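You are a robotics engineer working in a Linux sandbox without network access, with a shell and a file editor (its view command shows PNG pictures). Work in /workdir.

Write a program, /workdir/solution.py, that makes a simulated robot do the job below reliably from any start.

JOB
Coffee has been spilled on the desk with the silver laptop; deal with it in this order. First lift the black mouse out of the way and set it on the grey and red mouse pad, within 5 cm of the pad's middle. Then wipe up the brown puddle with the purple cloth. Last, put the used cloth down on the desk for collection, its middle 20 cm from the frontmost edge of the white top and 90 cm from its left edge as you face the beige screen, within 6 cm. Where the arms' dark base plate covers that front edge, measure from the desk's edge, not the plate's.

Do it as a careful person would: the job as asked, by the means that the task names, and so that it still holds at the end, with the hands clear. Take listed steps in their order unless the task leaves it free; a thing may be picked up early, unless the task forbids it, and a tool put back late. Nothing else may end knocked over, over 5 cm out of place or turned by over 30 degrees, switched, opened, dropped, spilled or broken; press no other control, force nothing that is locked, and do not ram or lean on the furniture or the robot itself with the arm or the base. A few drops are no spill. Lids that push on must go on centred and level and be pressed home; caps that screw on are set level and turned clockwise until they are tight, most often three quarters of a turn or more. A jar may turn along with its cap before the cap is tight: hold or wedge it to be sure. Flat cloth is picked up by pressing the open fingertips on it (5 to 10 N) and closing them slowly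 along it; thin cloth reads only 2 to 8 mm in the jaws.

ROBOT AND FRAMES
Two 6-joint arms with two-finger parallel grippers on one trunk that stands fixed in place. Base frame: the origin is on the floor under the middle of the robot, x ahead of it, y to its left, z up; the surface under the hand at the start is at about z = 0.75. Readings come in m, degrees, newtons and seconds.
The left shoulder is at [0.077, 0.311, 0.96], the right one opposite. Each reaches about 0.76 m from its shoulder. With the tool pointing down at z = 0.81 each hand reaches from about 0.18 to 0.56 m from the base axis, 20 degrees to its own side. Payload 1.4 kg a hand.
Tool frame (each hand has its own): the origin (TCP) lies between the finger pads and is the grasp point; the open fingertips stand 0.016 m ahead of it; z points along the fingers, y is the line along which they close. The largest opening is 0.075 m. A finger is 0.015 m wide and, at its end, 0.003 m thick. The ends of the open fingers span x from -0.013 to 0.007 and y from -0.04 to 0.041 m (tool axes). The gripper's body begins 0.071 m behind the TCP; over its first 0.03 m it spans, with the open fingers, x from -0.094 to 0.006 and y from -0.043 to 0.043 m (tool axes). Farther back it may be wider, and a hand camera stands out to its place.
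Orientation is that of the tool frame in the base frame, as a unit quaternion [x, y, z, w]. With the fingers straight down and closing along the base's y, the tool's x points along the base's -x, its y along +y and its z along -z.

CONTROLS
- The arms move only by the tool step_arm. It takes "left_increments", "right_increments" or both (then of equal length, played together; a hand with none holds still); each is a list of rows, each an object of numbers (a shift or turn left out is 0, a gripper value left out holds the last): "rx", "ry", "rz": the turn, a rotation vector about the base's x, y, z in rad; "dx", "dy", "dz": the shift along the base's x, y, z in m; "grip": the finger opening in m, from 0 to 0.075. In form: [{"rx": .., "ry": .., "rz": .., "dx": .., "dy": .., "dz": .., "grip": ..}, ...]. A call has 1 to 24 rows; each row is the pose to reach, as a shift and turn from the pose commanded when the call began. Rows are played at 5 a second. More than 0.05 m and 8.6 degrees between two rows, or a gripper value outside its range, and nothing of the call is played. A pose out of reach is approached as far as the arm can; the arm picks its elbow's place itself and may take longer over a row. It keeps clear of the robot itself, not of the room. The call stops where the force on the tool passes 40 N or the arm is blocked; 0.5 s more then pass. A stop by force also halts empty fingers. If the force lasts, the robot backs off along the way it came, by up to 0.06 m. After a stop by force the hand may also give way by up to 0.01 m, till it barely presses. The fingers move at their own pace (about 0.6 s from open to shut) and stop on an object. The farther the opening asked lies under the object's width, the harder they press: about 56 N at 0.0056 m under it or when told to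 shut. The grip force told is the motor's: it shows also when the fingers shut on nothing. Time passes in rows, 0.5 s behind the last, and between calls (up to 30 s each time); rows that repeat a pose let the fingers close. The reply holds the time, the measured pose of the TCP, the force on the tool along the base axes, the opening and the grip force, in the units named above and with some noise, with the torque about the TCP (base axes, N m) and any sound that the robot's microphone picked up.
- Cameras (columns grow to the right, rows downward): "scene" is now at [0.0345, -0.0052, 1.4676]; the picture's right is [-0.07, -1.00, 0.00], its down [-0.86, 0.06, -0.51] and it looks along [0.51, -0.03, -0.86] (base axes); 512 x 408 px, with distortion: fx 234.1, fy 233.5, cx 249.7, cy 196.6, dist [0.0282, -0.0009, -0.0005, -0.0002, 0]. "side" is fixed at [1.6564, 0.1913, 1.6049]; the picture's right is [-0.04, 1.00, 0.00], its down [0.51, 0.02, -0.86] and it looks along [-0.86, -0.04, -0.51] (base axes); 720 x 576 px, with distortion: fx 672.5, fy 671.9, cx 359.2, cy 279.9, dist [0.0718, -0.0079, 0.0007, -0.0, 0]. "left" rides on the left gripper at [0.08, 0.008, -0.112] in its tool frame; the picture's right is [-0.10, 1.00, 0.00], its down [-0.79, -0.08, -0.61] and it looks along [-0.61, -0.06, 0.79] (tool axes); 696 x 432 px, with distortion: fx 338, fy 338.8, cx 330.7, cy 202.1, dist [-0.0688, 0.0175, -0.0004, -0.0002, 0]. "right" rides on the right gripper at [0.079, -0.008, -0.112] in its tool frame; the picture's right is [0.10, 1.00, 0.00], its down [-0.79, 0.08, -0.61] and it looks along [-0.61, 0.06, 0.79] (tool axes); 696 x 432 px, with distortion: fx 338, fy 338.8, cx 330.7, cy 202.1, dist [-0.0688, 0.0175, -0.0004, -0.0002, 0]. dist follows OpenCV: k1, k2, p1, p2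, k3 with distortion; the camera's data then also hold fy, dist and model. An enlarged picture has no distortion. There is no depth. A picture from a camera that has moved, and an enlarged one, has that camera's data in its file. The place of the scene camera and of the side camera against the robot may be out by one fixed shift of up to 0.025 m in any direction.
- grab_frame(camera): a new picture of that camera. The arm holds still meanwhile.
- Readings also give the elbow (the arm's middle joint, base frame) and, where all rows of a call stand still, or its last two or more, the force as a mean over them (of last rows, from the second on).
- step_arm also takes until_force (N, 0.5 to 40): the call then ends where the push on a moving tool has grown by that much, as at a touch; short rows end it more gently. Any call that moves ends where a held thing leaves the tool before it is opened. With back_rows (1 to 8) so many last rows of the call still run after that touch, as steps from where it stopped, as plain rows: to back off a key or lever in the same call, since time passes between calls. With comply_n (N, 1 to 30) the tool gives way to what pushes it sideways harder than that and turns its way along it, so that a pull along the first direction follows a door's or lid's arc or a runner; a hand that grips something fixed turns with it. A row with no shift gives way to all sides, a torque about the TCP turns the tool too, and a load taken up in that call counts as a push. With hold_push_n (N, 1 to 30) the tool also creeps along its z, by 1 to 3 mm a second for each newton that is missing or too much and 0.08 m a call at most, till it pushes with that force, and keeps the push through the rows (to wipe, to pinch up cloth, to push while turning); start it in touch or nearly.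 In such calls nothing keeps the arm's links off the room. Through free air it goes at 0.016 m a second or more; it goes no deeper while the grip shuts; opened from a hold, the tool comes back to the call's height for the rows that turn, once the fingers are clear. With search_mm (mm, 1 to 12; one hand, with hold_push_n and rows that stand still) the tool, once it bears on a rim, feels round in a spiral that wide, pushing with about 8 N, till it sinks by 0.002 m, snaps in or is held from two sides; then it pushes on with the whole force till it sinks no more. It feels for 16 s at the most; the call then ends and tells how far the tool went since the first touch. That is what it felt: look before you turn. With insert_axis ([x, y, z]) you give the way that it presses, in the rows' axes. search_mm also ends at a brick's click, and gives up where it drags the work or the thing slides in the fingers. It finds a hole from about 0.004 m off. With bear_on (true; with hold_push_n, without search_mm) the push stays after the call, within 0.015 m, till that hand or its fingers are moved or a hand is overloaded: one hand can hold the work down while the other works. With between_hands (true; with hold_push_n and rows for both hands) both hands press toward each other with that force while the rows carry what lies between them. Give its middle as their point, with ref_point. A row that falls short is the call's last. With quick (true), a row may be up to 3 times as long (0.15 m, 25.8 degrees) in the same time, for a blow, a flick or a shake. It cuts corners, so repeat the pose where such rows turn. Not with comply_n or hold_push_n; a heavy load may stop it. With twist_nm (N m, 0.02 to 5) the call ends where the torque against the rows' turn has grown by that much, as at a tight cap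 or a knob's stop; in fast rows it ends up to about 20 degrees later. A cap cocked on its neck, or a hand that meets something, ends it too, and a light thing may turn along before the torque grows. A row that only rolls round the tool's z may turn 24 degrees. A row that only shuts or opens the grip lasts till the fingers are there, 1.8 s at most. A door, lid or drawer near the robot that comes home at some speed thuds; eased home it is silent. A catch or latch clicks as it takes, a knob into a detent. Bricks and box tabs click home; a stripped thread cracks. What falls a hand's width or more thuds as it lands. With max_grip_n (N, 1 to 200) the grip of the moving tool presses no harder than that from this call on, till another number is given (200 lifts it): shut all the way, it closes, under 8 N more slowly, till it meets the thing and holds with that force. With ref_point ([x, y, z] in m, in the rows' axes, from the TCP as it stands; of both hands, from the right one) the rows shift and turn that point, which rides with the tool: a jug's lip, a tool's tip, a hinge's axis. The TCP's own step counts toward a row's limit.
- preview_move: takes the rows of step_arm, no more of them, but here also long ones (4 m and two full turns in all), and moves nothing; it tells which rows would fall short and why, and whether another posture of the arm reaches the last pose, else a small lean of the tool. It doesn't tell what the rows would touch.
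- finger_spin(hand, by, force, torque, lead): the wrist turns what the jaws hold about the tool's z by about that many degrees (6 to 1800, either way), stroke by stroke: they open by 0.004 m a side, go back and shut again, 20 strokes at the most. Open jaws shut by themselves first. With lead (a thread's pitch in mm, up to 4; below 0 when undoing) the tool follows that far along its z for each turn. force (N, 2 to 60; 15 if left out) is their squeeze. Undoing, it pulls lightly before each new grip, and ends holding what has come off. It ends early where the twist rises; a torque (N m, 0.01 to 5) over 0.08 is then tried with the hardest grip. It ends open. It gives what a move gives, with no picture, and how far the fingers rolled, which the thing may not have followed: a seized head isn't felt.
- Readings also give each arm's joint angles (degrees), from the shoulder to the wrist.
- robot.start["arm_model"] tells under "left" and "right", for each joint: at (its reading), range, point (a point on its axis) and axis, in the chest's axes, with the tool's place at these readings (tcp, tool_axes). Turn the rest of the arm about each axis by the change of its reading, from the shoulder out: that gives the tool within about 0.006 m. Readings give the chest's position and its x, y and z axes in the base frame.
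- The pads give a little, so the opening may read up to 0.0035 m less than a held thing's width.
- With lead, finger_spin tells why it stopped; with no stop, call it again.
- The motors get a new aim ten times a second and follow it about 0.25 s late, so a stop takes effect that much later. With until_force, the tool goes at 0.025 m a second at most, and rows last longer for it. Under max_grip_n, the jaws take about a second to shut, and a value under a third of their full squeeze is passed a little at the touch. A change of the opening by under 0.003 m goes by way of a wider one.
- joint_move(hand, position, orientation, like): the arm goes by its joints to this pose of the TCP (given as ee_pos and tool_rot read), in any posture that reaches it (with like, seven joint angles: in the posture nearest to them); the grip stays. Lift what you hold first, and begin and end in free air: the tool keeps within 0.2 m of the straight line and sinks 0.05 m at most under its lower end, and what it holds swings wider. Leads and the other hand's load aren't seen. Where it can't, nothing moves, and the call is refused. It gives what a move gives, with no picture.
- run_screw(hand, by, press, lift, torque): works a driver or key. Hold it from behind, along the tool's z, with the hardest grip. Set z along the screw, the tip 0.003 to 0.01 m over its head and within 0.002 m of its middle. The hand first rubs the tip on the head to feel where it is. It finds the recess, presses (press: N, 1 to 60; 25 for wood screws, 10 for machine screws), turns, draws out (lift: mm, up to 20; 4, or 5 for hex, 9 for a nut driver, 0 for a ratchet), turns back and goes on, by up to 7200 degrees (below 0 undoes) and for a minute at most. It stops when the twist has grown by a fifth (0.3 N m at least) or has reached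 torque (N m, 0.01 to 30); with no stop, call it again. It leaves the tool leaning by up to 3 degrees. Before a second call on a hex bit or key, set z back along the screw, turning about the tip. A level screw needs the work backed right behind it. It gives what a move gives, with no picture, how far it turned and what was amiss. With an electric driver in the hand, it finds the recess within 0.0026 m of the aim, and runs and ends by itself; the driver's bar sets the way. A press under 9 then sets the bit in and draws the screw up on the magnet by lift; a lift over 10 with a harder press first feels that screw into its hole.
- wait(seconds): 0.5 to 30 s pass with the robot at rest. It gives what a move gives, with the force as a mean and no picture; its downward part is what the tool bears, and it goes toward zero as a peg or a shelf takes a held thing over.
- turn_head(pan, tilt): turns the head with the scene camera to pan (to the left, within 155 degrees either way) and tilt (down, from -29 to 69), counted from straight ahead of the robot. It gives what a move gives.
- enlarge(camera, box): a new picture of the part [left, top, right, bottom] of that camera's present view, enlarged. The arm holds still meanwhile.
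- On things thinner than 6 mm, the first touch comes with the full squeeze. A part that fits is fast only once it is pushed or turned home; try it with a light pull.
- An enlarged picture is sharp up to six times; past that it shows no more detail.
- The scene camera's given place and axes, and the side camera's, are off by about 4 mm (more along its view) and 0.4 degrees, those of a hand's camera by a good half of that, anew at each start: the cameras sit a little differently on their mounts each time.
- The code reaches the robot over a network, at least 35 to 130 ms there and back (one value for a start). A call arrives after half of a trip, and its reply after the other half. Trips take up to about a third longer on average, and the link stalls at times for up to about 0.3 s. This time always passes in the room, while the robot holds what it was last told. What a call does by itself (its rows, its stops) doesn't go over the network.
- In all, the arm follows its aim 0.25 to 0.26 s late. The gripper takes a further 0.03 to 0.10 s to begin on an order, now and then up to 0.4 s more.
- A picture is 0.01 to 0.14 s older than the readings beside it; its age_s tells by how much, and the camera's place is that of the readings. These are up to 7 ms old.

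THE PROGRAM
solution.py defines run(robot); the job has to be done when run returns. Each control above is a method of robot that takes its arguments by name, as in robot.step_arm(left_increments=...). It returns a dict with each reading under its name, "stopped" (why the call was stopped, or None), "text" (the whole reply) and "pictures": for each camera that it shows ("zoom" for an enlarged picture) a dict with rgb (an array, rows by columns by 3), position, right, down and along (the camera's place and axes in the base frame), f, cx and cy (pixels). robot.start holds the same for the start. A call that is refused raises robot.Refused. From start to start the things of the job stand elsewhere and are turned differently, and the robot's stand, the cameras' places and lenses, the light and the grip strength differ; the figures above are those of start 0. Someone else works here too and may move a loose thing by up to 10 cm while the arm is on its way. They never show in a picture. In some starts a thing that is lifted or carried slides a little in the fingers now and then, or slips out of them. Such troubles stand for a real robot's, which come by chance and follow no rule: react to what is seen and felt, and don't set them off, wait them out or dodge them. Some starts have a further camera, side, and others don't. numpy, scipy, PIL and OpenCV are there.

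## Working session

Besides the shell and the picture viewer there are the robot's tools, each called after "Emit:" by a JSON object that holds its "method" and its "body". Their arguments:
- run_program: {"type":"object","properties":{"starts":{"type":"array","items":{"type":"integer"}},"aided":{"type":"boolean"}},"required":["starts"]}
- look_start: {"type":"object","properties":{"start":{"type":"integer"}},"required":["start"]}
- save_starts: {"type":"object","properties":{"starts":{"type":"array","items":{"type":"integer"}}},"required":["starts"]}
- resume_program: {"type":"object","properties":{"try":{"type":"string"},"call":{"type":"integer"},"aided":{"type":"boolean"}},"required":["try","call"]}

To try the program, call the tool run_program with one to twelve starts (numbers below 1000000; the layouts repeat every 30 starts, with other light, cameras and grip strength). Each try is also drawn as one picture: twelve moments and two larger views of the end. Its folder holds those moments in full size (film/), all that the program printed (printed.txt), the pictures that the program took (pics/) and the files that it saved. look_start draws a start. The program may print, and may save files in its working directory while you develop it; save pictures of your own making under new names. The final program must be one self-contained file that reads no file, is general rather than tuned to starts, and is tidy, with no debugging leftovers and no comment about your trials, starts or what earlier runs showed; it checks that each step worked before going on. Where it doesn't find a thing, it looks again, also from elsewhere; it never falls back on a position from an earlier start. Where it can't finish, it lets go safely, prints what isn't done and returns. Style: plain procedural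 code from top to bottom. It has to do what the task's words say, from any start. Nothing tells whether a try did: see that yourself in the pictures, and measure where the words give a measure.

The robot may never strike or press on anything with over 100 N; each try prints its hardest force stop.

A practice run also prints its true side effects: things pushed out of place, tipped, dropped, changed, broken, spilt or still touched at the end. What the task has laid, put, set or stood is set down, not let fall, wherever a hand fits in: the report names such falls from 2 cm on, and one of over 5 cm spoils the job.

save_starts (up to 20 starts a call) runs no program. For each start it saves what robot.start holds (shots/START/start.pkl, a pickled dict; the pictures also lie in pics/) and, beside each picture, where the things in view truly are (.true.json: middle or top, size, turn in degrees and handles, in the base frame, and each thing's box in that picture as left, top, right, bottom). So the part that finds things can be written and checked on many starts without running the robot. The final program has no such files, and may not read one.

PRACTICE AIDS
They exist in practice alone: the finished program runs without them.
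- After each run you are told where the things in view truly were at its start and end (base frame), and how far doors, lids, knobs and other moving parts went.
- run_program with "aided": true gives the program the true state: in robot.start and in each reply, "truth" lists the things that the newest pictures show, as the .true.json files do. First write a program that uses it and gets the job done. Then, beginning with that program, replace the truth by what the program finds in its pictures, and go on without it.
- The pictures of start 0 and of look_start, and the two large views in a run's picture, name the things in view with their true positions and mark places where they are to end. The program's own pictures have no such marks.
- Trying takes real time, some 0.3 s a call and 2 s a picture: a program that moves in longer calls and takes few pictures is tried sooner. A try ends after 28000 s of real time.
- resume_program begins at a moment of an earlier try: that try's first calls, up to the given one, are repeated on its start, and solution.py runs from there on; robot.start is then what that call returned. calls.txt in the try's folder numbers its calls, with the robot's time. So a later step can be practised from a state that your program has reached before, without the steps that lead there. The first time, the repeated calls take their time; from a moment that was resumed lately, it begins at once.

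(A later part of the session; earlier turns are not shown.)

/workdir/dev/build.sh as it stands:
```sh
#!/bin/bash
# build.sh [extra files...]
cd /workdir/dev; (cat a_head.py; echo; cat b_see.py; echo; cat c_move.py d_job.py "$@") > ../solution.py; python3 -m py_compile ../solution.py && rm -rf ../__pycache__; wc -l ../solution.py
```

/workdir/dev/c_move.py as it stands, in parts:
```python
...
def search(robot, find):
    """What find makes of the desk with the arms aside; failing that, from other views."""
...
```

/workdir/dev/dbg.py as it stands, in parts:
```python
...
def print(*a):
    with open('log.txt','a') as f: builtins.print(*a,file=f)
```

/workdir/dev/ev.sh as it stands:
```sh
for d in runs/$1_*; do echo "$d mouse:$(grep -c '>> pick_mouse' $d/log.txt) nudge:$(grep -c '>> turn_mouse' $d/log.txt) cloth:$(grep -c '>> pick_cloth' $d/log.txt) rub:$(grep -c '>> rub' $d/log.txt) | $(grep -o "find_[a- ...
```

Emit:
{"method": "run_program", "body": {"starts": [330,337,340,344,348,349,355,341,343,347]}}

```text
start 330: the program ran to its end; ended at 63 s after 50 calls; force stops 0; side effects: none; picture: runs/032_start330/film.png
truly, at the start (base frame, m): mouse middle [0.6, 0.266, 0.768], turned 156.0 degrees; mouse pad middle [0.643, -0.054, 0.751], its own corners [[0.538, 0.073, 0.752], [0.538, -0.18, 0.752], [0.749, -0.18, 0.752], [0.749, 0.072, 0.752]], 100% lying open; purple cloth middle [0.672, -0.333, 0.757], its own corners [[0.772, -0.418, 0.752], [0.774, -0.413, 0.755], [0.773, -0.409, 0.759], [0.76, -0.418, 0.763]], 26% lying open; desk front strip top [0.296, 0.295, 0.75], turned -90.0 degrees; USB stick middle [0.5, 0.694, 0.754], turned 0.0 degrees; right mouse button middle [0.574, 0.243, 0.773], turned to -0.0 degrees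 (shut 0.0, open 2.0); surface cleaner bottle trigger middle [0.691, 0.721, 0.93], turned to -0.0 degrees (shut 0.0, open 20.0); scroll wheel middle [0.588, 0.238, 0.774], turned to 0.0 degrees (shut 0.0, open 360.0); left mouse button middle [0.599, 0.232, 0.774], turned to -0.0 degrees (shut 0.0, open 2.0); surface cleaner bottle middle [0.68, 0.75, 0.862], turned 110.0 degrees
truly, at the end (base frame, m): mouse middle [0.633, -0.041, 0.773], turned 58.0 degrees; mouse pad middle [0.643, -0.054, 0.751], its own corners [[0.538, 0.073, 0.752], [0.538, -0.18, 0.752], [0.749, -0.18, 0.752], [0.749, 0.072, 0.752]], 100% lying open; purple cloth middle [0.672, -0.333, 0.757], its own corners [[0.772, -0.418, 0.752], [0.774, -0.413, 0.755], [0.773, -0.409, 0.759], [0.76, -0.418, 0.763]], 26% lying open; desk front strip top [0.296, 0.295, 0.75], turned -90.0 degrees
truly, parts that move: right mouse button turns from 0 (shut) to 2 (open) degrees: -0 at the start, -0 to -0 on the way, -0 at the end; surface cleaner bottle trigger turns from 0 (shut) to 20 (open) degrees: -0 at the start, -0 to -0 on the way, -0 at the end; scroll wheel turns from 0 (shut) to 360 (open) degrees: 0 at the start, 0 to 0 on the way, -0 at the end; left mouse button turns from 0 (shut) to 2 (open) degrees: -0 at the start, -0 to -0 on the way, -0 at the end; laptop lid turns from 0 (shut) to 130 (open) degrees: -0 at the start, -0 to -0 on the way, -0 at the end
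Not done: the coffee is not all wiped up, and the cloth may not be at the collection spot.

start 337: the program ran to its end; ended at 62 s after 48 calls; force stops 0; side effects: none; picture: runs/032_start337/film.png
truly, at the start (base frame, m): mouse middle [0.677, 0.354, 0.768], turned 140.0 degrees; mouse pad middle [0.643, -0.053, 0.751], its own corners [[0.538, 0.073, 0.752], [0.538, -0.18, 0.752], [0.749, -0.18, 0.752], [0.749, 0.073, 0.752]], 100% lying open; purple cloth middle [0.672, -0.333, 0.757], its own corners [[0.772, -0.418, 0.752], [0.774, -0.412, 0.755], [0.773, -0.409, 0.759], [0.76, -0.418, 0.763]], 26% lying open; desk front strip top [0.296, 0.295, 0.75], turned -90.0 degrees; USB stick middle [0.5, 0.695, 0.754], turned 0.0 degrees; surface cleaner bottle trigger middle [0.69, 0.721, 0.93], turned to -0.0 degrees (shut 0.0, open 20.0); right mouse button middle [0.645, 0.339, 0.773], turned to -0.0 degrees (shut 0.0, open 2.0); scroll wheel middle [0.657, 0.33, 0.774], turned to 0.0 degrees (shut 0.0, open 360.0); surface cleaner bottle middle [0.68, 0.75, 0.862], turned 110.0 degrees; left mouse button middle [0.667, 0.321, 0.774], turned to -0.0 degrees (shut 0.0, open 2.0)
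truly, at the end (base frame, m): mouse middle [0.648, -0.057, 0.772], turned 57.0 degrees; mouse pad middle [0.643, -0.054, 0.751], its own corners [[0.538, 0.073, 0.752], [0.538, -0.18, 0.752], [0.749, -0.18, 0.752], [0.749, 0.073, 0.752]], 100% lying open; purple cloth middle [0.672, -0.333, 0.757], its own corners [[0.772, -0.418, 0.752], [0.774, -0.412, 0.755], [0.773, -0.409, 0.759], [0.76, -0.418, 0.763]], 26% lying open; desk front strip top [0.296, 0.295, 0.75], turned -90.0 degrees
truly, parts that move: surface cleaner bottle trigger turns from 0 (shut) to 20 (open) degrees: -0 at the start, -0 to -0 on the way, -0 at the end; right mouse button turns from 0 (shut) to 2 (open) degrees: -0 at the start, -0 to -0 on the way, -0 at the end; scroll wheel turns from 0 (shut) to 360 (open) degrees: 0 at the start, 0 to 0 on the way, 0 at the end; left mouse button turns from 0 (shut) to 2 (open) degrees: -0 at the start, -0 to -0 on the way, -0 at the end; laptop lid turns from 0 (shut) to 130 (open) degrees: -0 at the start, -0 to -0 on the way, -0 at the end
Not done: the coffee is not all wiped up, and the cloth may not be at the collection spot.

start 340: the program ran to its end; ended at 64 s after 48 calls; force stops 0; side effects: none; picture: runs/032_start340/film.png
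truly, at the start (base frame, m): mouse middle [0.534, 0.309, 0.768], turned 175.0 degrees; mouse pad middle [0.593, -0.054, 0.751], its own corners [[0.488, 0.073, 0.752], [0.488, -0.18, 0.752], [0.699, -0.18, 0.752], [0.699, 0.072, 0.752]], 100% lying open; purple cloth middle [0.622, -0.333, 0.757], its own corners [[0.722, -0.418, 0.752], [0.724, -0.413, 0.755], [0.723, -0.409, 0.759], [0.71, -0.418, 0.763]], 26% lying open; desk front strip top [0.246, 0.295, 0.75], turned -90.0 degrees; USB stick middle [0.45, 0.694, 0.754], turned 0.0 degrees; right mouse button middle [0.516, 0.279, 0.773], turned to -0.0 degrees (shut 0.0, open 2.0); scroll wheel middle [0.531, 0.278, 0.774], turned to 0.0 degrees (shut 0.0, open 360.0); left mouse button middle [0.544, 0.276, 0.774], turned to -0.0 degrees (shut 0.0, open 2.0); surface cleaner bottle trigger middle [0.641, 0.721, 0.93], turned to -0.0 degrees (shut 0.0, open 20.0); surface cleaner bottle middle [0.63, 0.75, 0.862], turned 110.0 degrees
truly, at the end (base frame, m): mouse middle [0.599, -0.057, 0.773], turned 54.0 degrees; mouse pad middle [0.593, -0.054, 0.751], its own corners [[0.488, 0.073, 0.752], [0.488, -0.18, 0.752], [0.699, -0.18, 0.752], [0.699, 0.072, 0.752]], 100% lying open; purple cloth middle [0.622, -0.333, 0.757], its own corners [[0.722, -0.418, 0.752], [0.724, -0.413, 0.755], [0.723, -0.409, 0.759], [0.71, -0.418, 0.763]], 26% lying open; desk front strip top [0.246, 0.295, 0.75], turned -90.0 degrees; USB stick middle [0.45, 0.694, 0.754], turned 0.0 degrees
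truly, parts that move: right mouse button turns from 0 (shut) to 2 (open) degrees: -0 at the start, -0 to -0 on the way, -0 at the end; scroll wheel turns from 0 (shut) to 360 (open) degrees: 0 at the start, 0 to 0 on the way, -0 at the end; left mouse button turns from 0 (shut) to 2 (open) degrees: -0 at the start, -0 to -0 on the way, -0 at the end; surface cleaner bottle trigger turns from 0 (shut) to 20 (open) degrees: -0 at the start, -0 to -0 on the way, -0 at the end; laptop lid turns from 0 (shut) to 130 (open) degrees: -0 at the start, -0 to -0 on the way, -0 at the end
Not done: the coffee is not all wiped up, and the cloth may not be at the collection spot.

start 344: the program ran to its end; ended at 59 s after 46 calls; force stops 0; side effects: none; picture: runs/032_start344/film.png
truly, at the start (base frame, m): mouse middle [0.493, 0.281, 0.768], turned 143.0 degrees; mouse pad middle [0.593, -0.053, 0.751], its own corners [[0.488, 0.073, 0.752], [0.488, -0.18, 0.752], [0.699, -0.18, 0.752], [0.699, 0.073, 0.752]], 100% lying open; purple cloth middle [0.622, -0.333, 0.757], its own corners [[0.722, -0.418, 0.752], [0.724, -0.412, 0.755], [0.723, -0.409, 0.759], [0.71, -0.418, 0.763]], 26% lying open; desk front strip top [0.246, 0.295, 0.75], turned -90.0 degrees; right mouse button middle [0.462, 0.265, 0.773], turned to -0.0 degrees (shut 0.0, open 2.0); scroll wheel middle [0.474, 0.256, 0.774], turned to 0.0 degrees (shut 0.0, open 360.0); left mouse button middle [0.485, 0.248, 0.774], turned to -0.0 degrees (shut 0.0, open 2.0)
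truly, at the end (base frame, m): mouse middle [0.595, -0.05, 0.772], turned 56.0 degrees; mouse pad middle [0.593, -0.054, 0.751], its own corners [[0.488, 0.073, 0.752], [0.488, -0.18, 0.752], [0.699, -0.18, 0.752], [0.699, 0.073, 0.752]], 100% lying open; purple cloth middle [0.622, -0.333, 0.757], its own corners [[0.722, -0.418, 0.752], [0.724, -0.412, 0.755], [0.723, -0.409, 0.759], [0.71, -0.418, 0.763]], 26% lying open; desk front strip top [0.246, 0.295, 0.75], turned -90.0 degrees; USB stick middle [0.45, 0.695, 0.754], turned 0.0 degrees
truly, parts that move: right mouse button turns from 0 (shut) to 2 (open) degrees: -0 at the start, -0 to -0 on the way, -0 at the end; scroll wheel turns from 0 (shut) to 360 (open) degrees: 0 at the start, 0 to 0 on the way, 0 at the end; left mouse button turns from 0 (shut) to 2 (open) degrees: -0 at the start, -0 to -0 on the way, -0 at the end; laptop lid turns from 0 (shut) to 130 (open) degrees: -0 at the start, -0 to -0 on the way, -0 at the end
Not done: the coffee is not all wiped up, and the cloth may not be at the collection spot.

start 348: the program ran to its end; ended at 90 s after 72 calls; force stops 0; side effects: none; picture: runs/032_start348/film.png
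truly, at the start (base frame, m): mouse middle [0.642, 0.283, 0.768], turned 147.0 degrees; mouse pad middle [0.593, -0.054, 0.751], its own corners [[0.488, 0.073, 0.752], [0.488, -0.18, 0.752], [0.699, -0.18, 0.752], [0.699, 0.072, 0.752]], 100% lying open; purple cloth middle [0.622, -0.333, 0.757], its own corners [[0.722, -0.418, 0.752], [0.724, -0.413, 0.755], [0.723, -0.409, 0.759], [0.71, -0.418, 0.763]], 26% lying open; desk front strip top [0.246, 0.295, 0.75], turned -90.0 degrees; USB stick middle [0.45, 0.694, 0.754], turned 0.0 degrees; surface cleaner bottle trigger middle [0.641, 0.721, 0.93], turned to -0.0 degrees (shut 0.0, open 20.0); surface cleaner bottle middle [0.63, 0.75, 0.862], turned 110.0 degrees; right mouse button middle [0.613, 0.264, 0.773], turned to -0.0 degrees (shut 0.0, open 2.0); scroll wheel middle [0.625, 0.257, 0.774], turned to 0.0 degrees (shut 0.0, open 360.0); left mouse button middle [0.636, 0.249, 0.774], turned to -0.0 degrees (shut 0.0, open 2.0)
truly, at the end (base frame, m): mouse middle [0.608, -0.047, 0.773], turned 53.0 degrees; mouse pad middle [0.593, -0.054, 0.751], its own corners [[0.488, 0.073, 0.752], [0.488, -0.18, 0.752], [0.699, -0.18, 0.752], [0.699, 0.072, 0.752]], 100% lying open; purple cloth middle [0.622, -0.333, 0.757], its own corners [[0.722, -0.418, 0.752], [0.724, -0.413, 0.755], [0.723, -0.409, 0.759], [0.71, -0.418, 0.763]], 26% lying open; desk front strip top [0.246, 0.295, 0.75], turned -90.0 degrees; USB stick middle [0.45, 0.694, 0.754], turned 0.0 degrees
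truly, parts that move: surface cleaner bottle trigger turns from 0 (shut) to 20 (open) degrees: -0 at the start, -0 to -0 on the way, -0 at the end; right mouse button turns from 0 (shut) to 2 (open) degrees: -0 at the start, -0 to -0 on the way, -0 at the end; scroll wheel turns from 0 (shut) to 360 (open) degrees: 0 at the start, 0 to 0.9 on the way, 0.9 at the end; left mouse button turns from 0 (shut) to 2 (open) degrees: -0 at the start, -0 to -0 on the way, -0 at the end; laptop lid turns from 0 (shut) to 130 (open) degrees: -0 at the start, -0 to -0 on the way, -0 at the end
Not done: the coffee is not all wiped up, and the cloth may not be at the collection spot.

start 349: the program ran to its end; ended at 58 s after 45 calls; force stops 0; side effects: none; picture: runs/032_start349/film.png
truly, at the start (base frame, m): mouse middle [0.638, 0.324, 0.768], turned 158.0 degrees; mouse pad middle [0.643, -0.054, 0.751], its own corners [[0.538, 0.073, 0.752], [0.538, -0.18, 0.752], [0.749, -0.18, 0.752], [0.749, 0.072, 0.752]], 100% lying open; purple cloth middle [0.672, -0.333, 0.757], its own corners [[0.772, -0.418, 0.752], [0.774, -0.413, 0.755], [0.773, -0.409, 0.759], [0.76, -0.418, 0.763]], 26% lying open; desk front strip top [0.296, 0.295, 0.75], turned -90.0 degrees; USB stick middle [0.5, 0.694, 0.754], turned 0.0 degrees; right mouse button middle [0.613, 0.3, 0.773], turned to -0.0 degrees (shut 0.0, open 2.0); scroll wheel middle [0.627, 0.295, 0.774], turned to 0.0 degrees (shut 0.0, open 360.0); surface cleaner bottle trigger middle [0.691, 0.721, 0.93], turned to -0.0 degrees (shut 0.0, open 20.0); left mouse button middle [0.639, 0.29, 0.774], turned to -0.0 degrees (shut 0.0, open 2.0); surface cleaner bottle middle [0.68, 0.75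, 0.862], turned 110.0 degrees
truly, at the end (base frame, m): mouse middle [0.641, -0.044, 0.773], turned 59.0 degrees; mouse pad middle [0.643, -0.054, 0.751], its own corners [[0.538, 0.073, 0.752], [0.538, -0.18, 0.752], [0.749, -0.18, 0.752], [0.749, 0.072, 0.752]], 100% lying open; purple cloth middle [0.672, -0.333, 0.757], its own corners [[0.772, -0.418, 0.752], [0.774, -0.413, 0.755], [0.773, -0.409, 0.759], [0.76, -0.418, 0.763]], 26% lying open; desk front strip top [0.296, 0.295, 0.75], turned -90.0 degrees
truly, parts that move: right mouse button turns from 0 (shut) to 2 (open) degrees: -0 at the start, -0 to -0 on the way, -0 at the end; scroll wheel turns from 0 (shut) to 360 (open) degrees: 0 at the start, 0 to 0 on the way, 0 at the end; surface cleaner bottle trigger turns from 0 (shut) to 20 (open) degrees: -0 at the start, -0 to -0 on the way, -0 at the end; left mouse button turns from 0 (shut) to 2 (open) degrees: -0 at the start, -0 to -0 on the way, -0 at the end; laptop lid turns from 0 (shut) to 130 (open) degrees: -0 at the start, -0 to -0 on the way, -0 at the end
Not done: the coffee is not all wiped up, and the cloth may not be at the collection spot.

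start 355: the program ran to its end; ended at 52 s after 39 calls; force stops 0; side effects: none; picture: runs/032_start355/film.png
truly, at the start (base frame, m): mouse middle [0.619, 0.205, 0.768], turned 84.0 degrees; mouse pad middle [0.643, -0.054, 0.751], its own corners [[0.538, 0.073, 0.752], [0.538, -0.18, 0.752], [0.749, -0.18, 0.752], [0.749, 0.072, 0.752]], 100% lying open; purple cloth middle [0.672, -0.333, 0.757], its own corners [[0.772, -0.418, 0.752], [0.774, -0.413, 0.755], [0.773, -0.409, 0.759], [0.76, -0.418, 0.763]], 26% lying open; desk front strip top [0.296, 0.295, 0.75], turned -90.0 degrees; USB stick middle [0.5, 0.694, 0.754], turned 0.0 degrees; surface cleaner bottle trigger middle [0.691, 0.721, 0.93], turned to -0.0 degrees (shut 0.0, open 20.0); right mouse button middle [0.589, 0.223, 0.773], turned to -0.0 degrees (shut 0.0, open 2.0); surface cleaner bottle middle [0.68, 0.75, 0.862], turned 110.0 degrees; scroll wheel middle [0.588, 0.208, 0.774], turned to 0.0 degrees (shut 0.0, open 360.0); left mouse button middle [0.586, 0.195, 0.774], turned to -0.0 degrees (shut 0.0, open 2.0)
truly, at the end (base frame, m): mouse middle [0.627, -0.043, 0.77], turned 58.0 degrees; mouse pad middle [0.643, -0.054, 0.751], its own corners [[0.538, 0.073, 0.752], [0.538, -0.18, 0.752], [0.749, -0.18, 0.752], [0.749, 0.072, 0.752]], 100% lying open; purple cloth middle [0.672, -0.333, 0.757], its own corners [[0.772, -0.418, 0.752], [0.774, -0.413, 0.755], [0.773, -0.409, 0.759], [0.76, -0.418, 0.763]], 26% lying open; desk front strip top [0.296, 0.295, 0.75], turned -90.0 degrees
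truly, parts that move: surface cleaner bottle trigger turns from 0 (shut) to 20 (open) degrees: -0 at the start, -0 to -0 on the way, -0 at the end; right mouse button turns from 0 (shut) to 2 (open) degrees: -0 at the start, -0 to -0 on the way, -0 at the end; scroll wheel turns from 0 (shut) to 360 (open) degrees: 0 at the start, 0 to 0 on the way, 0 at the end; left mouse button turns from 0 (shut) to 2 (open) degrees: -0 at the start, -0 to -0 on the way, -0 at the end; laptop lid turns from 0 (shut) to 130 (open) degrees: -0 at the start, -0 to -0 on the way, -0 at the end
Not done: the coffee is not all wiped up, and the cloth may not be at the collection spot.

start 341: the program ran to its end; ended at 55 s after 42 calls; force stops 0; side effects: none; picture: runs/032_start341/film.png
truly, at the start (base frame, m): mouse middle [0.543, 0.339, 0.768], turned -142.0 degrees; mouse pad middle [0.593, -0.003, 0.751], its own corners [[0.488, 0.123, 0.752], [0.488, -0.13, 0.752], [0.699, -0.13, 0.752], [0.699, 0.123, 0.752]], 100% lying open; purple cloth middle [0.622, -0.283, 0.757], its own corners [[0.722, -0.368, 0.752], [0.724, -0.362, 0.755], [0.723, -0.359, 0.759], [0.71, -0.368, 0.763]], 26% lying open; desk front strip top [0.246, 0.345, 0.75], turned -90.0 degrees; right mouse button middle [0.551, 0.305, 0.773], turned to -0.0 degrees (shut 0.0, open 2.0); scroll wheel middle [0.562, 0.315, 0.774], turned to 0.0 degrees (shut 0.0, open 360.0); USB stick middle [0.45, 0.745, 0.754], turned 0.0 degrees; left mouse button middle [0.573, 0.322, 0.774], turned to -0.0 degrees (shut 0.0, open 2.0)
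truly, at the end (base frame, m): mouse middle [0.599, 0.013, 0.77], turned -118.0 degrees; mouse pad middle [0.593, -0.003, 0.751], its own corners [[0.488, 0.123, 0.752], [0.488, -0.13, 0.752], [0.699, -0.13, 0.752], [0.699, 0.123, 0.752]], 100% lying open; purple cloth middle [0.622, -0.283, 0.757], its own corners [[0.722, -0.368, 0.752], [0.724, -0.362, 0.755], [0.723, -0.359, 0.759], [0.71, -0.368, 0.763]], 26% lying open; desk front strip top [0.246, 0.345, 0.75], turned -90.0 degrees
truly, parts that move: right mouse button turns from 0 (shut) to 2 (open) degrees: -0 at the start, -0 to -0 on the way, -0 at the end; scroll wheel turns from 0 (shut) to 360 (open) degrees: 0 at the start, 0 to 0 on the way, -0 at the end; left mouse button turns from 0 (shut) to 2 (open) degrees: -0 at the start, -0 to -0 on the way, -0 at the end; surface cleaner bottle trigger turns from 0 (shut) to 20 (open) degrees: -0 at the start, -0 to -0 on the way, -0 at the end; laptop lid turns from 0 (shut) to 130 (open) degrees: -0 at the start, -0 to -0 on the way, -0 at the end
Not done: the coffee is not all wiped up, and the cloth may not be at the collection spot.

start 343: the program ran to its end; ended at 54 s after 44 calls; force stops 0; side effects: none; picture: runs/032_start343/film.png
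truly, at the start (base frame, m): mouse middle [0.468, 0.28, 0.768], turned -89.0 degrees; mouse pad middle [0.593, -0.004, 0.751], its own corners [[0.488, 0.123, 0.752], [0.488, -0.13, 0.752], [0.699, -0.13, 0.752], [0.699, 0.122, 0.752]], 100% lying open; purple cloth middle [0.622, -0.283, 0.757], its own corners [[0.722, -0.368, 0.752], [0.724, -0.363, 0.755], [0.723, -0.359, 0.759], [0.71, -0.368, 0.763]], 26% lying open; desk front strip top [0.246, 0.345, 0.75], turned -90.0 degrees; USB stick middle [0.45, 0.744, 0.754], turned 0.0 degrees; left mouse button middle [0.499, 0.294, 0.774], turned to -0.0 degrees (shut 0.0, open 2.0); scroll wheel middle [0.499, 0.281, 0.774], turned to 0.0 degrees (shut 0.0, open 360.0); right mouse button middle [0.5, 0.266, 0.773], turned to -0.0 degrees (shut 0.0, open 2.0); surface cleaner bottle trigger middle [0.641, 0.771, 0.93], turned to -0.0 degrees (shut 0.0, open 20.0); surface cleaner bottle middle [0.63, 0.8, 0.862], turned 110.0 degrees
truly, at the end (base frame, m): mouse middle [0.591, -0.002, 0.77], turned -117.0 degrees; mouse pad middle [0.593, -0.004, 0.751], its own corners [[0.488, 0.123, 0.752], [0.488, -0.13, 0.752], [0.699, -0.13, 0.752], [0.699, 0.122, 0.752]], 100% lying open; purple cloth middle [0.622, -0.283, 0.757], its own corners [[0.722, -0.368, 0.752], [0.724, -0.363, 0.755], [0.723, -0.359, 0.759], [0.71, -0.368, 0.763]], 26% lying open; desk front strip top [0.246, 0.345, 0.75], turned -90.0 degrees
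truly, parts that move: left mouse button turns from 0 (shut) to 2 (open) degrees: -0 at the start, -0 to -0 on the way, -0 at the end; scroll wheel turns from 0 (shut) to 360 (open) degrees: 0 at the start, 0 to 0 on the way, -0 at the end; right mouse button turns from 0 (shut) to 2 (open) degrees: -0 at the start, -0 to -0 on the way, -0 at the end; surface cleaner bottle trigger turns from 0 (shut) to 20 (open) degrees: -0 at the start, -0 to -0 on the way, -0 at the end; laptop lid turns from 0 (shut) to 130 (open) degrees: -0 at the start, -0 to -0 on the way, -0 at the end
Not done: the coffee is not all wiped up, and the cloth may not be at the collection spot.

start 347: the program ran to its end; ended at 63 s after 50 calls; force stops 0; side effects: none; picture: runs/032_start347/film.png
truly, at the start (base frame, m): mouse middle [0.598, 0.233, 0.768], turned -15.0 degrees; mouse pad middle [0.593, -0.054, 0.751], its own corners [[0.488, 0.073, 0.752], [0.488, -0.18, 0.752], [0.699, -0.18, 0.752], [0.699, 0.072, 0.752]], 100% lying open; purple cloth middle [0.622, -0.333, 0.757], its own corners [[0.722, -0.418, 0.752], [0.724, -0.413, 0.755], [0.723, -0.409, 0.759], [0.71, -0.418, 0.763]], 26% lying open; desk front strip top [0.246, 0.295, 0.75], turned -90.0 degrees; USB stick middle [0.45, 0.694, 0.754], turned 0.0 degrees; left mouse button middle [0.593, 0.267, 0.774], turned to -0.0 degrees (shut 0.0, open 2.0)
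truly, at the end (base frame, m): mouse middle [0.596, -0.052, 0.77], turned -123.0 degrees; mouse pad middle [0.593, -0.054, 0.751], its own corners [[0.488, 0.073, 0.752], [0.488, -0.18, 0.752], [0.699, -0.18, 0.752], [0.699, 0.072, 0.752]], 100% lying open; purple cloth middle [0.622, -0.333, 0.757], its own corners [[0.722, -0.418, 0.752], [0.724, -0.413, 0.755], [0.723, -0.409, 0.759], [0.71, -0.418, 0.763]], 26% lying open; desk front strip top [0.246, 0.295, 0.75], turned -90.0 degrees; USB stick middle [0.45, 0.694, 0.754], turned 0.0 degrees
truly, parts that move: left mouse button turns from 0 (shut) to 2 (open) degrees: -0 at the start, -0 to -0 on the way, -0 at the end; scroll wheel turns from 0 (shut) to 360 (open) degrees: 0 at the start, 0 to 0 on the way, -0 at the end; right mouse button turns from 0 (shut) to 2 (open) degrees: -0 at the start, -0 to -0 on the way, -0 at the end; laptop lid turns from 0 (shut) to 130 (open) degrees: -0 at the start, -0 to -0 on the way, -0 at the end
Not done: the coffee is not all wiped up, and the cloth may not be at the collection spot.
```

```bash
cd /workdir; bash dev/ev.sh 032; grep -n -m1 -B9 -A16 '<< pick_mouse' runs/032_start348/log.txt | cut -c1-260; cd dev; ./build.sh
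```

```text
runs/032_start330 mouse:1 nudge:0 cloth:0 rub:0 | 
runs/032_start337 mouse:1 nudge:0 cloth:0 rub:0 | 
runs/032_start340 mouse:1 nudge:0 cloth:0 rub:0 | 
runs/032_start341 mouse:1 nudge:0 cloth:0 rub:0 | 
runs/032_start343 mouse:1 nudge:0 cloth:0 rub:0 | 
runs/032_start344 mouse:1 nudge:0 cloth:0 rub:0 | 
runs/032_start347 mouse:1 nudge:0 cloth:0 rub:0 | 
runs/032_start348 mouse:2 nudge:0 cloth:0 rub:0 |  3 find_mouse None 2 left the tool 
runs/032_start349 mouse:1 nudge:0 cloth:0 rub:0 | 
runs/032_start355 mouse:1 nudge:0 cloth:0 rub:0 | 
30-    28.7 l n=1 p=[0.632 0.252 0.805] e=[ 0.1 -0.9 -2. ] lat=-0.3 er=0.3 tilt=48 F=[6.9, -1.9, -1.2] gap=0.075 gf=0.0  
31-    29.9 l n=3 p=[0.64  0.264 0.803] e=[ 0.2 -0.5 10.6] lat=-1.6 er=0.6 tilt=49 F=[-0.5, -0.3, 0.4] gap=0.075 gf=0.1  
32-    30.8 l n=2 p=[0.64  0.264 0.79 ] e=[ 0.9 -0.4 -2.1] lat=-0.8 er=0.5 tilt=49 F=[-10.0, 2.4, 0.9] gap=0.075 gf=0.1  
33-    31.8 l n=2 p=[0.645 0.275 0.782] e=[ 0.2  1.8 -0.4] lat=0.7 er=0.3 tilt=48 F=[-8.3, 0.5, 0.6] gap=0.075 gf=0.1  
34->> touch_down ['left', [0.6466, 0.2767, 0.7784], 'rot', 0.025]
35-    32.5 l n=1 p=[0.646 0.275 0.777] e=[-0.3 -2.   1.1] lat=-0.8 er=0.2 tilt=48 F=[-11.7, 2.8, 2.4] gap=0.075 gf=0.1  
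36-    33.3 l n=1 p=[0.647 0.275 0.777] e=[ 0.8 -1.6  5.8] lat=-2.1 er=0.4 tilt=48 F=[8.2, -3.2, 3.4] gap=0.075 gf=0.0  
37-<< touch_down None 0.0s
38-    34.9 l n=2 p=[0.647 0.276 0.777]  tilt=48 F=[-7.7, 1.6, 3.0] gap=0.0622 gf=27.7  
39:<< pick_mouse True 0.4s
40->> carry_mouse ['left', {'place': [0.6413, 0.2861, 0.768], 'pitch': 45.0, 'along': 0.004}, [0.595, -0.0531, 0.75]]
41-    36.3 l n=4 p=[0.641 0.276 0.788] e=[ -6.4   0.8 -24.7] lat=8.7 er=2.3 tilt=47 F=[-10.3, 4.0, -1.6] gap=0.0621 gf=27.6  
42-    37.5 l n=3 p=[0.647 0.276 0.809] e=[-0.4  0.8 -3.7] lat=1.1 er=0.6 tilt=48 F=[-8.1, 1.5, -2.4] gap=0.0617 gf=27.7  
43-    39.5 l n=5 p=[0.646 0.24  0.82 ] e=[ 47.4 295.8   7.3] lat=273.0 er=85.6 tilt=44 F=[-1.5, 0.5, 0.2] gap=0.0508 gf=0.1 stopped in row 5 (left hand): the held thing left the tool; the commanded pose is now the measured one ['stopped in row 5 (left hand): 
44-<< carry_mouse None 0.0s
45-    40.6 l n=2 p=[0.646 0.24  0.82 ]  tilt=44 F=[-3.0, 1.3, -0.4] gap=0.0747 gf=0.1  
46-    42.0 l n=4 p=[0.64  0.243 0.879] e=[ -5.5   2.7 -11.4] lat=6.8 er=0.9 tilt=43 F=[-2.4, 0.5, -2.0] gap=0.0747 gf=0.2  
47-    45.3 l n=14 p=[0.258 0.401 1.012] e=[ 3.7 -2.4 12.2] lat=-3.8 er=0.6 tilt=0 F=[3.5, 1.1, 1.8] gap=0.0747 gf=0.0  
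48-  = find_pad {'middle': [0.595, -0.0531, 0.75], 'axis': 90.0056} 0.2s
49-  = find_mouse_roughly [{'middle': [0.6352, 0.2847, 0.75], 'axis': 50.1317}, {'middle': [0.3065, -0.4324, 0.75], 'axis': 129.1817}] 0.2s
50-  = find_mouse {'middle': [0.6393, 0.2872, 0.75], 'axis': -125.0392, 'score': 0.9167} 0.9s
51-  = find_mouse None 0.9s
52-  = plan_grasp {'place': [0.6416, 0.2905, 0.768], 'pitch': 45.0, 'along': 0.004} 0.0s
53->> pick_mouse ['left', {'middle': [0.6393, 0.2872, 0.75], 'axis': -125.0392, 'score': 0.9167}, {'place': [0.6416, 0.2905, 0.768], 'pitch': 45.0, 'along': 0.004}, {'axis': 0.0, 'spot': [0.3095, -0.0455, 0.75], 'standing': '176pts@[0.739, 0.886, 0.75]'}]
54-    51.4 l n=15 p=[0.587 0.217 0.835] e=[-1.1  2.5  4.1] lat=2.4 er=1.5 tilt=45 F=[-9.4, 5.2, 0.6] gap=0.0747 gf=0.1  
55-  = find_room_edges 59pts@[0.065, 0.029, 0.136, 1.133] 0.0s
1030 ../solution.py
```

```bash
cd /workdir; sed -n 16,29p runs/032_start348/log.txt | grep -v "room_edges\|hand_fit" | cut -c1-150; echo ...; sed -n 56,86p runs/032_start348/log.txt | grep -v "room_edges\|hand_fit"| cut -c1-150; python3 - <<'E'
import glob,re,ast
import numpy as np
rows=[]
for d in sorted(glob.glob('runs/0*')):
    n=int(d[5:8])
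    if n<11: continue
    try: L=open(d+'/log.txt').read().split('\n')
    except: continue
    for i,l in enumerate(L):
        if l.startswith('<< pick_mouse True'):
            j=max(k for k in range(i) if L[k].startswith('>> touch_down'))
            z0=ast.literal_eval(L[j][14:])[1][2]
            z=float(re.search(r'p=\[(.*?)\]',L[i-1]).group(1).split()[2])
            g=[float(re.search(r'gap=([\d.]+)',L[i-1]).group(1))]
            k=i+1;fault=False
            while k<len(L) and not L[k].startswith('<< carry_mouse') and 'find_pad' not in L[k]:
                if 'FAULT' in L[k]: fault=True
                m=re.search(r'gap=([\d.]+)',L[k])
                if m:g.append(float(m.group(1)))
                k+=1
            if not fault: rows.append((d[5:],round((z-z0)*1000,1),g))
print(len(rows))
st=[r for r in rows if max(r[2])-min(r[2])<0.00025]
print('steady',len(st),sorted(r[1] for r in st))
for r in rows:
    if r not in st: print(r[0],r[1],[round(x*1000,1) for x in r[2]])
E
```

```text
    22.3 l n=15 p=[0.595 0.21  0.839] e=[1.5 3.5 8.1] lat=0.5 er=0.8 tilt=45 F=[-10.3, 5.6, -0.1] gap=0.075 gf=0.1  
    23.0 l n=1 p=[0.593 0.206 0.833] e=[ 0.2 -0.6  1.8] lat=-0.5 er=0.4 tilt=45 F=[-4.1, 2.0, 0.6] gap=0.075 gf=0.0  
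  = find_hand_tilt [0.0096, 0.1214, -0.0556] 0.0s
  = find_hand_shift [-0.0054, 0.014, -0.0087] 0.1s
    24.8 l n=5 p=[0.623 0.228 0.808] e=[ 0.6 -4.8  0.1] lat=-2.8 er=0.5 tilt=49 F=[2.1, -0.7, 1.7] gap=0.075 gf=0.0  
  = find_hand_tilt [0.0119, 0.1212, -0.0613] 0.1s
  = find_hand_shift [-0.0053, 0.0094, -0.0104] 0.1s
    26.4 l n=4 p=[0.629 0.256 0.808] e=[-2.9  3.9  1.1] lat=4.2 er=1.1 tilt=49 F=[-8.0, 1.7, 1.4] gap=0.075 gf=0.0  
    27.1 l n=1 p=[0.633 0.254 0.803] e=[ 1.3  1.1 -3.8] lat=-0.2 er=0.2 tilt=48 F=[7.1, -3.7, -0.7] gap=0.075 gf=0.1  
    27.9 l n=1 p=[0.63  0.253 0.802] e=[-2.   0.4 -4.4] lat=2.4 er=0.7 tilt=48 F=[3.0, -0.9, -0.8] gap=0.075 gf=0.0  
...
  = find_hand_tilt [0.0155, 0.1175, -0.0591] 0.0s
  = find_hand_shift [-0.0025, 0.0121, -0.0092] 0.1s
    53.1 l n=5 p=[0.616 0.236 0.811] e=[-1.5 -4.2  2.1] lat=-1.2 er=0.6 tilt=48 F=[0.9, 0.1, 1.4] gap=0.0747 gf=0.1  
  = find_hand_tilt [0.0151, 0.1209, -0.0596] 0.0s
  = find_hand_shift [-0.0032, 0.0103, -0.0114] 0.1s
    54.9 l n=4 p=[0.63  0.258 0.807] e=[ 1.1  0.8 -0.4] lat=-0.5 er=0.6 tilt=49 F=[4.1, -2.5, 0.7] gap=0.0747 gf=0.1  
    56.0 l n=3 p=[0.638 0.268 0.797] e=[ 1.1 -0.8  3.1] lat=-1.7 er=0.7 tilt=49 F=[-1.3, -1.0, 1.2] gap=0.0747 gf=0.1  
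    56.8 l n=1 p=[0.637 0.269 0.791] e=[ 0.2  0.4 -2.4] lat=0.3 er=0.4 tilt=48 F=[-9.3, 2.8, 1.0] gap=0.0747 gf=0.0  
    57.8 l n=2 p=[0.64  0.276 0.783] e=[-1.8 -0.4 -0.3] lat=1.3 er=0.5 tilt=48 F=[-0.9, -0.6, 0.1] gap=0.0747 gf=0.0  
>> touch_down ['left', [0.6448, 0.2802, 0.7794], 'rot', 0.025]
    58.5 l n=1 p=[0.645 0.279 0.778] e=[-0.1 -1.4  0.2] lat=-0.7 er=0.3 tilt=48 F=[-12.6, 1.7, 3.1] gap=0.0747 gf=0.5  
    59.3 l n=1 p=[0.645 0.279 0.777] e=[ 0.4 -1.4  5.5] lat=-1.7 er=0.2 tilt=48 F=[-8.9, 0.8, 4.6] gap=0.0747 gf=0.3  
<< touch_down None 0.0s
    61.0 l n=2 p=[0.649 0.279 0.778]  tilt=49 F=[2.5, -1.8, 2.8] gap=0.0623 gf=27.4  
<< pick_mouse True 0.3s
>> carry_mouse ['left', {'place': [0.6416, 0.2905, 0.768], 'pitch': 45.0, 'along': 0.004}, [0.595, -0.0531, 0.75]]
    62.4 l n=4 p=[0.637 0.282 0.782] e=[-12.2   3.1 -32.2] lat=15.9 er=3.3 tilt=48 F=[-1.0, 0.1, -2.3] gap=0.0623 gf=27.3  
    63.6 l n=3 p=[0.65  0.28  0.814] e=[1.  0.6 0.1] lat=-0.5 er=0.6 tilt=49 F=[-8.0, 1.4, -3.3] gap=0.0623 gf=28.0  
    65.2 l n=5 p=[0.645 0.241 0.819] e=[ 47.1 296.    5.2] lat=273.0 er=82.2 tilt=43 F=[-7.6, 2.8, -2.3] gap=0.0621 gf=28.0  
    66.8 l n=5 p=[0.642 0.198 0.832] e=[ 44.  253.4  17.7] lat=235.7 er=71.5 tilt=40 F=[-8.3, 3.3, -0.7] gap=0.0621 gf=27.2  
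    68.4 l n=5 p=[0.634 0.158 0.829] e=[ 35.8 213.   14.8] lat=197.5 er=60.7 tilt=36 F=[-14.2, 5.7, -0.7] gap=0.0621 gf=27.7  
    70.1 l n=5 p=[0.628 0.117 0.827] e=[ 29.3 172.5  13.3] lat=160.1 er=49.3 tilt=35 F=[-1.5, 1.4, 0.6] gap=0.0621 gf=26.8  
    71.7 l n=5 p=[0.62  0.077 0.822] e=[ 22.  132.2   8.2] lat=122.4 er=38.0 tilt=35 F=[-9.5, 4.8, -1.3] gap=0.062 gf=26.4  
    73.2 l n=5 p=[0.613 0.038 0.82 ] e=[14.3 93.5  5.7] lat=85.9 er=26.2 tilt=36 F=[-2.4, 1.4, -0.6] gap=0.062 gf=26.7  
    74.8 l n=5 p=[ 0.609 -0.006  0.818] e=[10.7 49.4  4.3] lat=47.1 er=14.3 tilt=40 F=[-4.1, 2.5, -0.3] gap=0.062 gf=26.6  
    76.4 l n=5 p=[ 0.601 -0.046  0.815] e=[2.3 8.8 1.4] lat=8.6 er=2.3 tilt=44 F=[-3.4, 3.2, 0.7] gap=0.0619 gf=25.4  
    77.2 l n=1 p=[ 0.599 -0.055  0.814] e=[ 0.7 -0.1  0.6] lat=0.3 er=0.5 tilt=45 F=[6.5, -4.3, -1.1] gap=0.0619 gf=25.6  
    78.6 l n=4 p=[ 0.597 -0.056  0.793] e=[-1.1 -0.7  3.1] lat=-1.2 er=0.4 tilt=45 F=[1.0, -0.4, 1.6] gap=0.0619 gf=25.2  
69
steady 56 [-5.6, -4.7, -4.0, -3.9, -2.8, -2.7, -2.6, -2.0, -2.0, -1.9, -1.6, -1.6, -1.6, -1.4, -1.1, -1.1, -0.7, -0.6, -0.5, -0.4, -0.4, -0.3, -0.3, -0.2, 0.0, 0.0, 0.1, 0.1, 0.3, 0.3, 0.3, 0.5, 0.5, 0.9, 1.2, 1.2, 1.5, 1.5, 1.6, 1.9, 2.0, 2.2, 2.3, 2.5, 2.7, 2.9, 3.0, 3.0, 3.1, 3.1, 3.7, 3.7, 4.3, 4.8, 4.9, 6.1]
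011_start43 1.0 [62.2, 62.2, 62.2, 62.2, 62.2, 61.9, 61.9, 61.9]
011_start65 3.3 [61.3, 61.3, 61.3, 61.3, 61.3, 61.3, 60.8, 60.8, 60.8, 60.8, 60.8, 60.8, 60.8, 60.8, 60.8]
011_start66 -3.5 [62.1, 62.1, 62.1, 62.1, 61.7, 61.7, 61.7, 61.7, 61.7, 61.7, 61.7, 61.7, 61.7, 61.7]
013_start105 0.1 [62.3, 62.3, 62.3, 61.8, 61.6, 61.6, 61.6, 61.6, 61.6]
013_start107 -4.3 [62.2, 61.8, 61.8, 61.8, 61.8, 62.0, 61.8, 61.8, 62.2, 62.2, 61.9, 61.9, 61.9, 61.9, 61.9]
013_start135 -4.3 [61.7, 61.7, 61.7, 61.7, 61.3, 61.3, 61.3, 61.3]
014_start71 2.0 [62.2, 62.2, 62.2, 30.7]
015_start137 -2.8 [62.1, 62.1, 62.1, 28.0]
022_start112 0.5 [62.2, 62.2, 62.2, 62.2, 62.2, 61.7, 61.6, 61.6, 61.7]
022_start301 -3.7 [60.0, 60.0, 60.0, 60.0, 60.0, 60.0, 60.0, 60.0, 60.0, 60.0, 59.7, 59.7]
022_start304 5.5 [60.3, 59.5, 59.5, 59.5, 59.5, 59.5, 59.5, 59.5]
032_start348 -1.4 [62.2, 62.1, 61.7, 50.8]
032_start348 -1.4 [62.3, 62.3, 62.3, 62.1, 62.1, 62.1, 62.1, 62.0, 62.0, 62.0, 61.9, 61.9, 61.9]
```

```bash
cd /workdir/dev; ./build.sh; cp ../solution.py final_candidate3.py; md5sum ../solution.py; awk 'length>120' ../solution.py; diff final_candidate2.py final_candidate3.py
```

```text
1030 ../solution.py
b093f3e3699dcc478032fd71e57b730b  ../solution.py
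34a35
> CLOTH_GRIP = 0.0105  # a thinner pinch misses the lower layers of the folded cloth
603c604
<     for _ in range(12):
---
>     for _ in range(16):
764c765,768
<     """The most level grasp across the mouse's flanks that the arm reaches here and at the goal."""
---
>     """The most level grasp across the mouse's flanks that the arm reaches here and at the goal.
> 
>     Where reach allows, the fingertips come to lie behind the buttons.
>     """
766c770
<         [0, 180], np.arange(10, 46, 5.0), np.arange(-8, 9, 2.0), [-0.026, -0.018, -0.009, 0.0]))
---
>         [0, 180], np.arange(10, 46, 5.0), np.arange(-8, 9, 2.0), np.linspace(-0.026, 0.004, 7)))
781c785,786
<     cost = np.abs(slant) + 0.1 * pitch + 150 * np.abs(along + 0.005) + 800 * short + 200 * (beyond + 0.012).clip(0)
---
>     cost = np.abs(slant) + 0.1 * pitch + 150 * np.abs(along - np.where(flip, 0.004, -0.016))
>     cost += 100 * short + 700 * (short - 0.022).clip(0) + 200 * (beyond + 0.012).clip(0)
894c899
<     if gap(hand) < 0.008:
---
>     if gap(hand) < CLOTH_GRIP:
```

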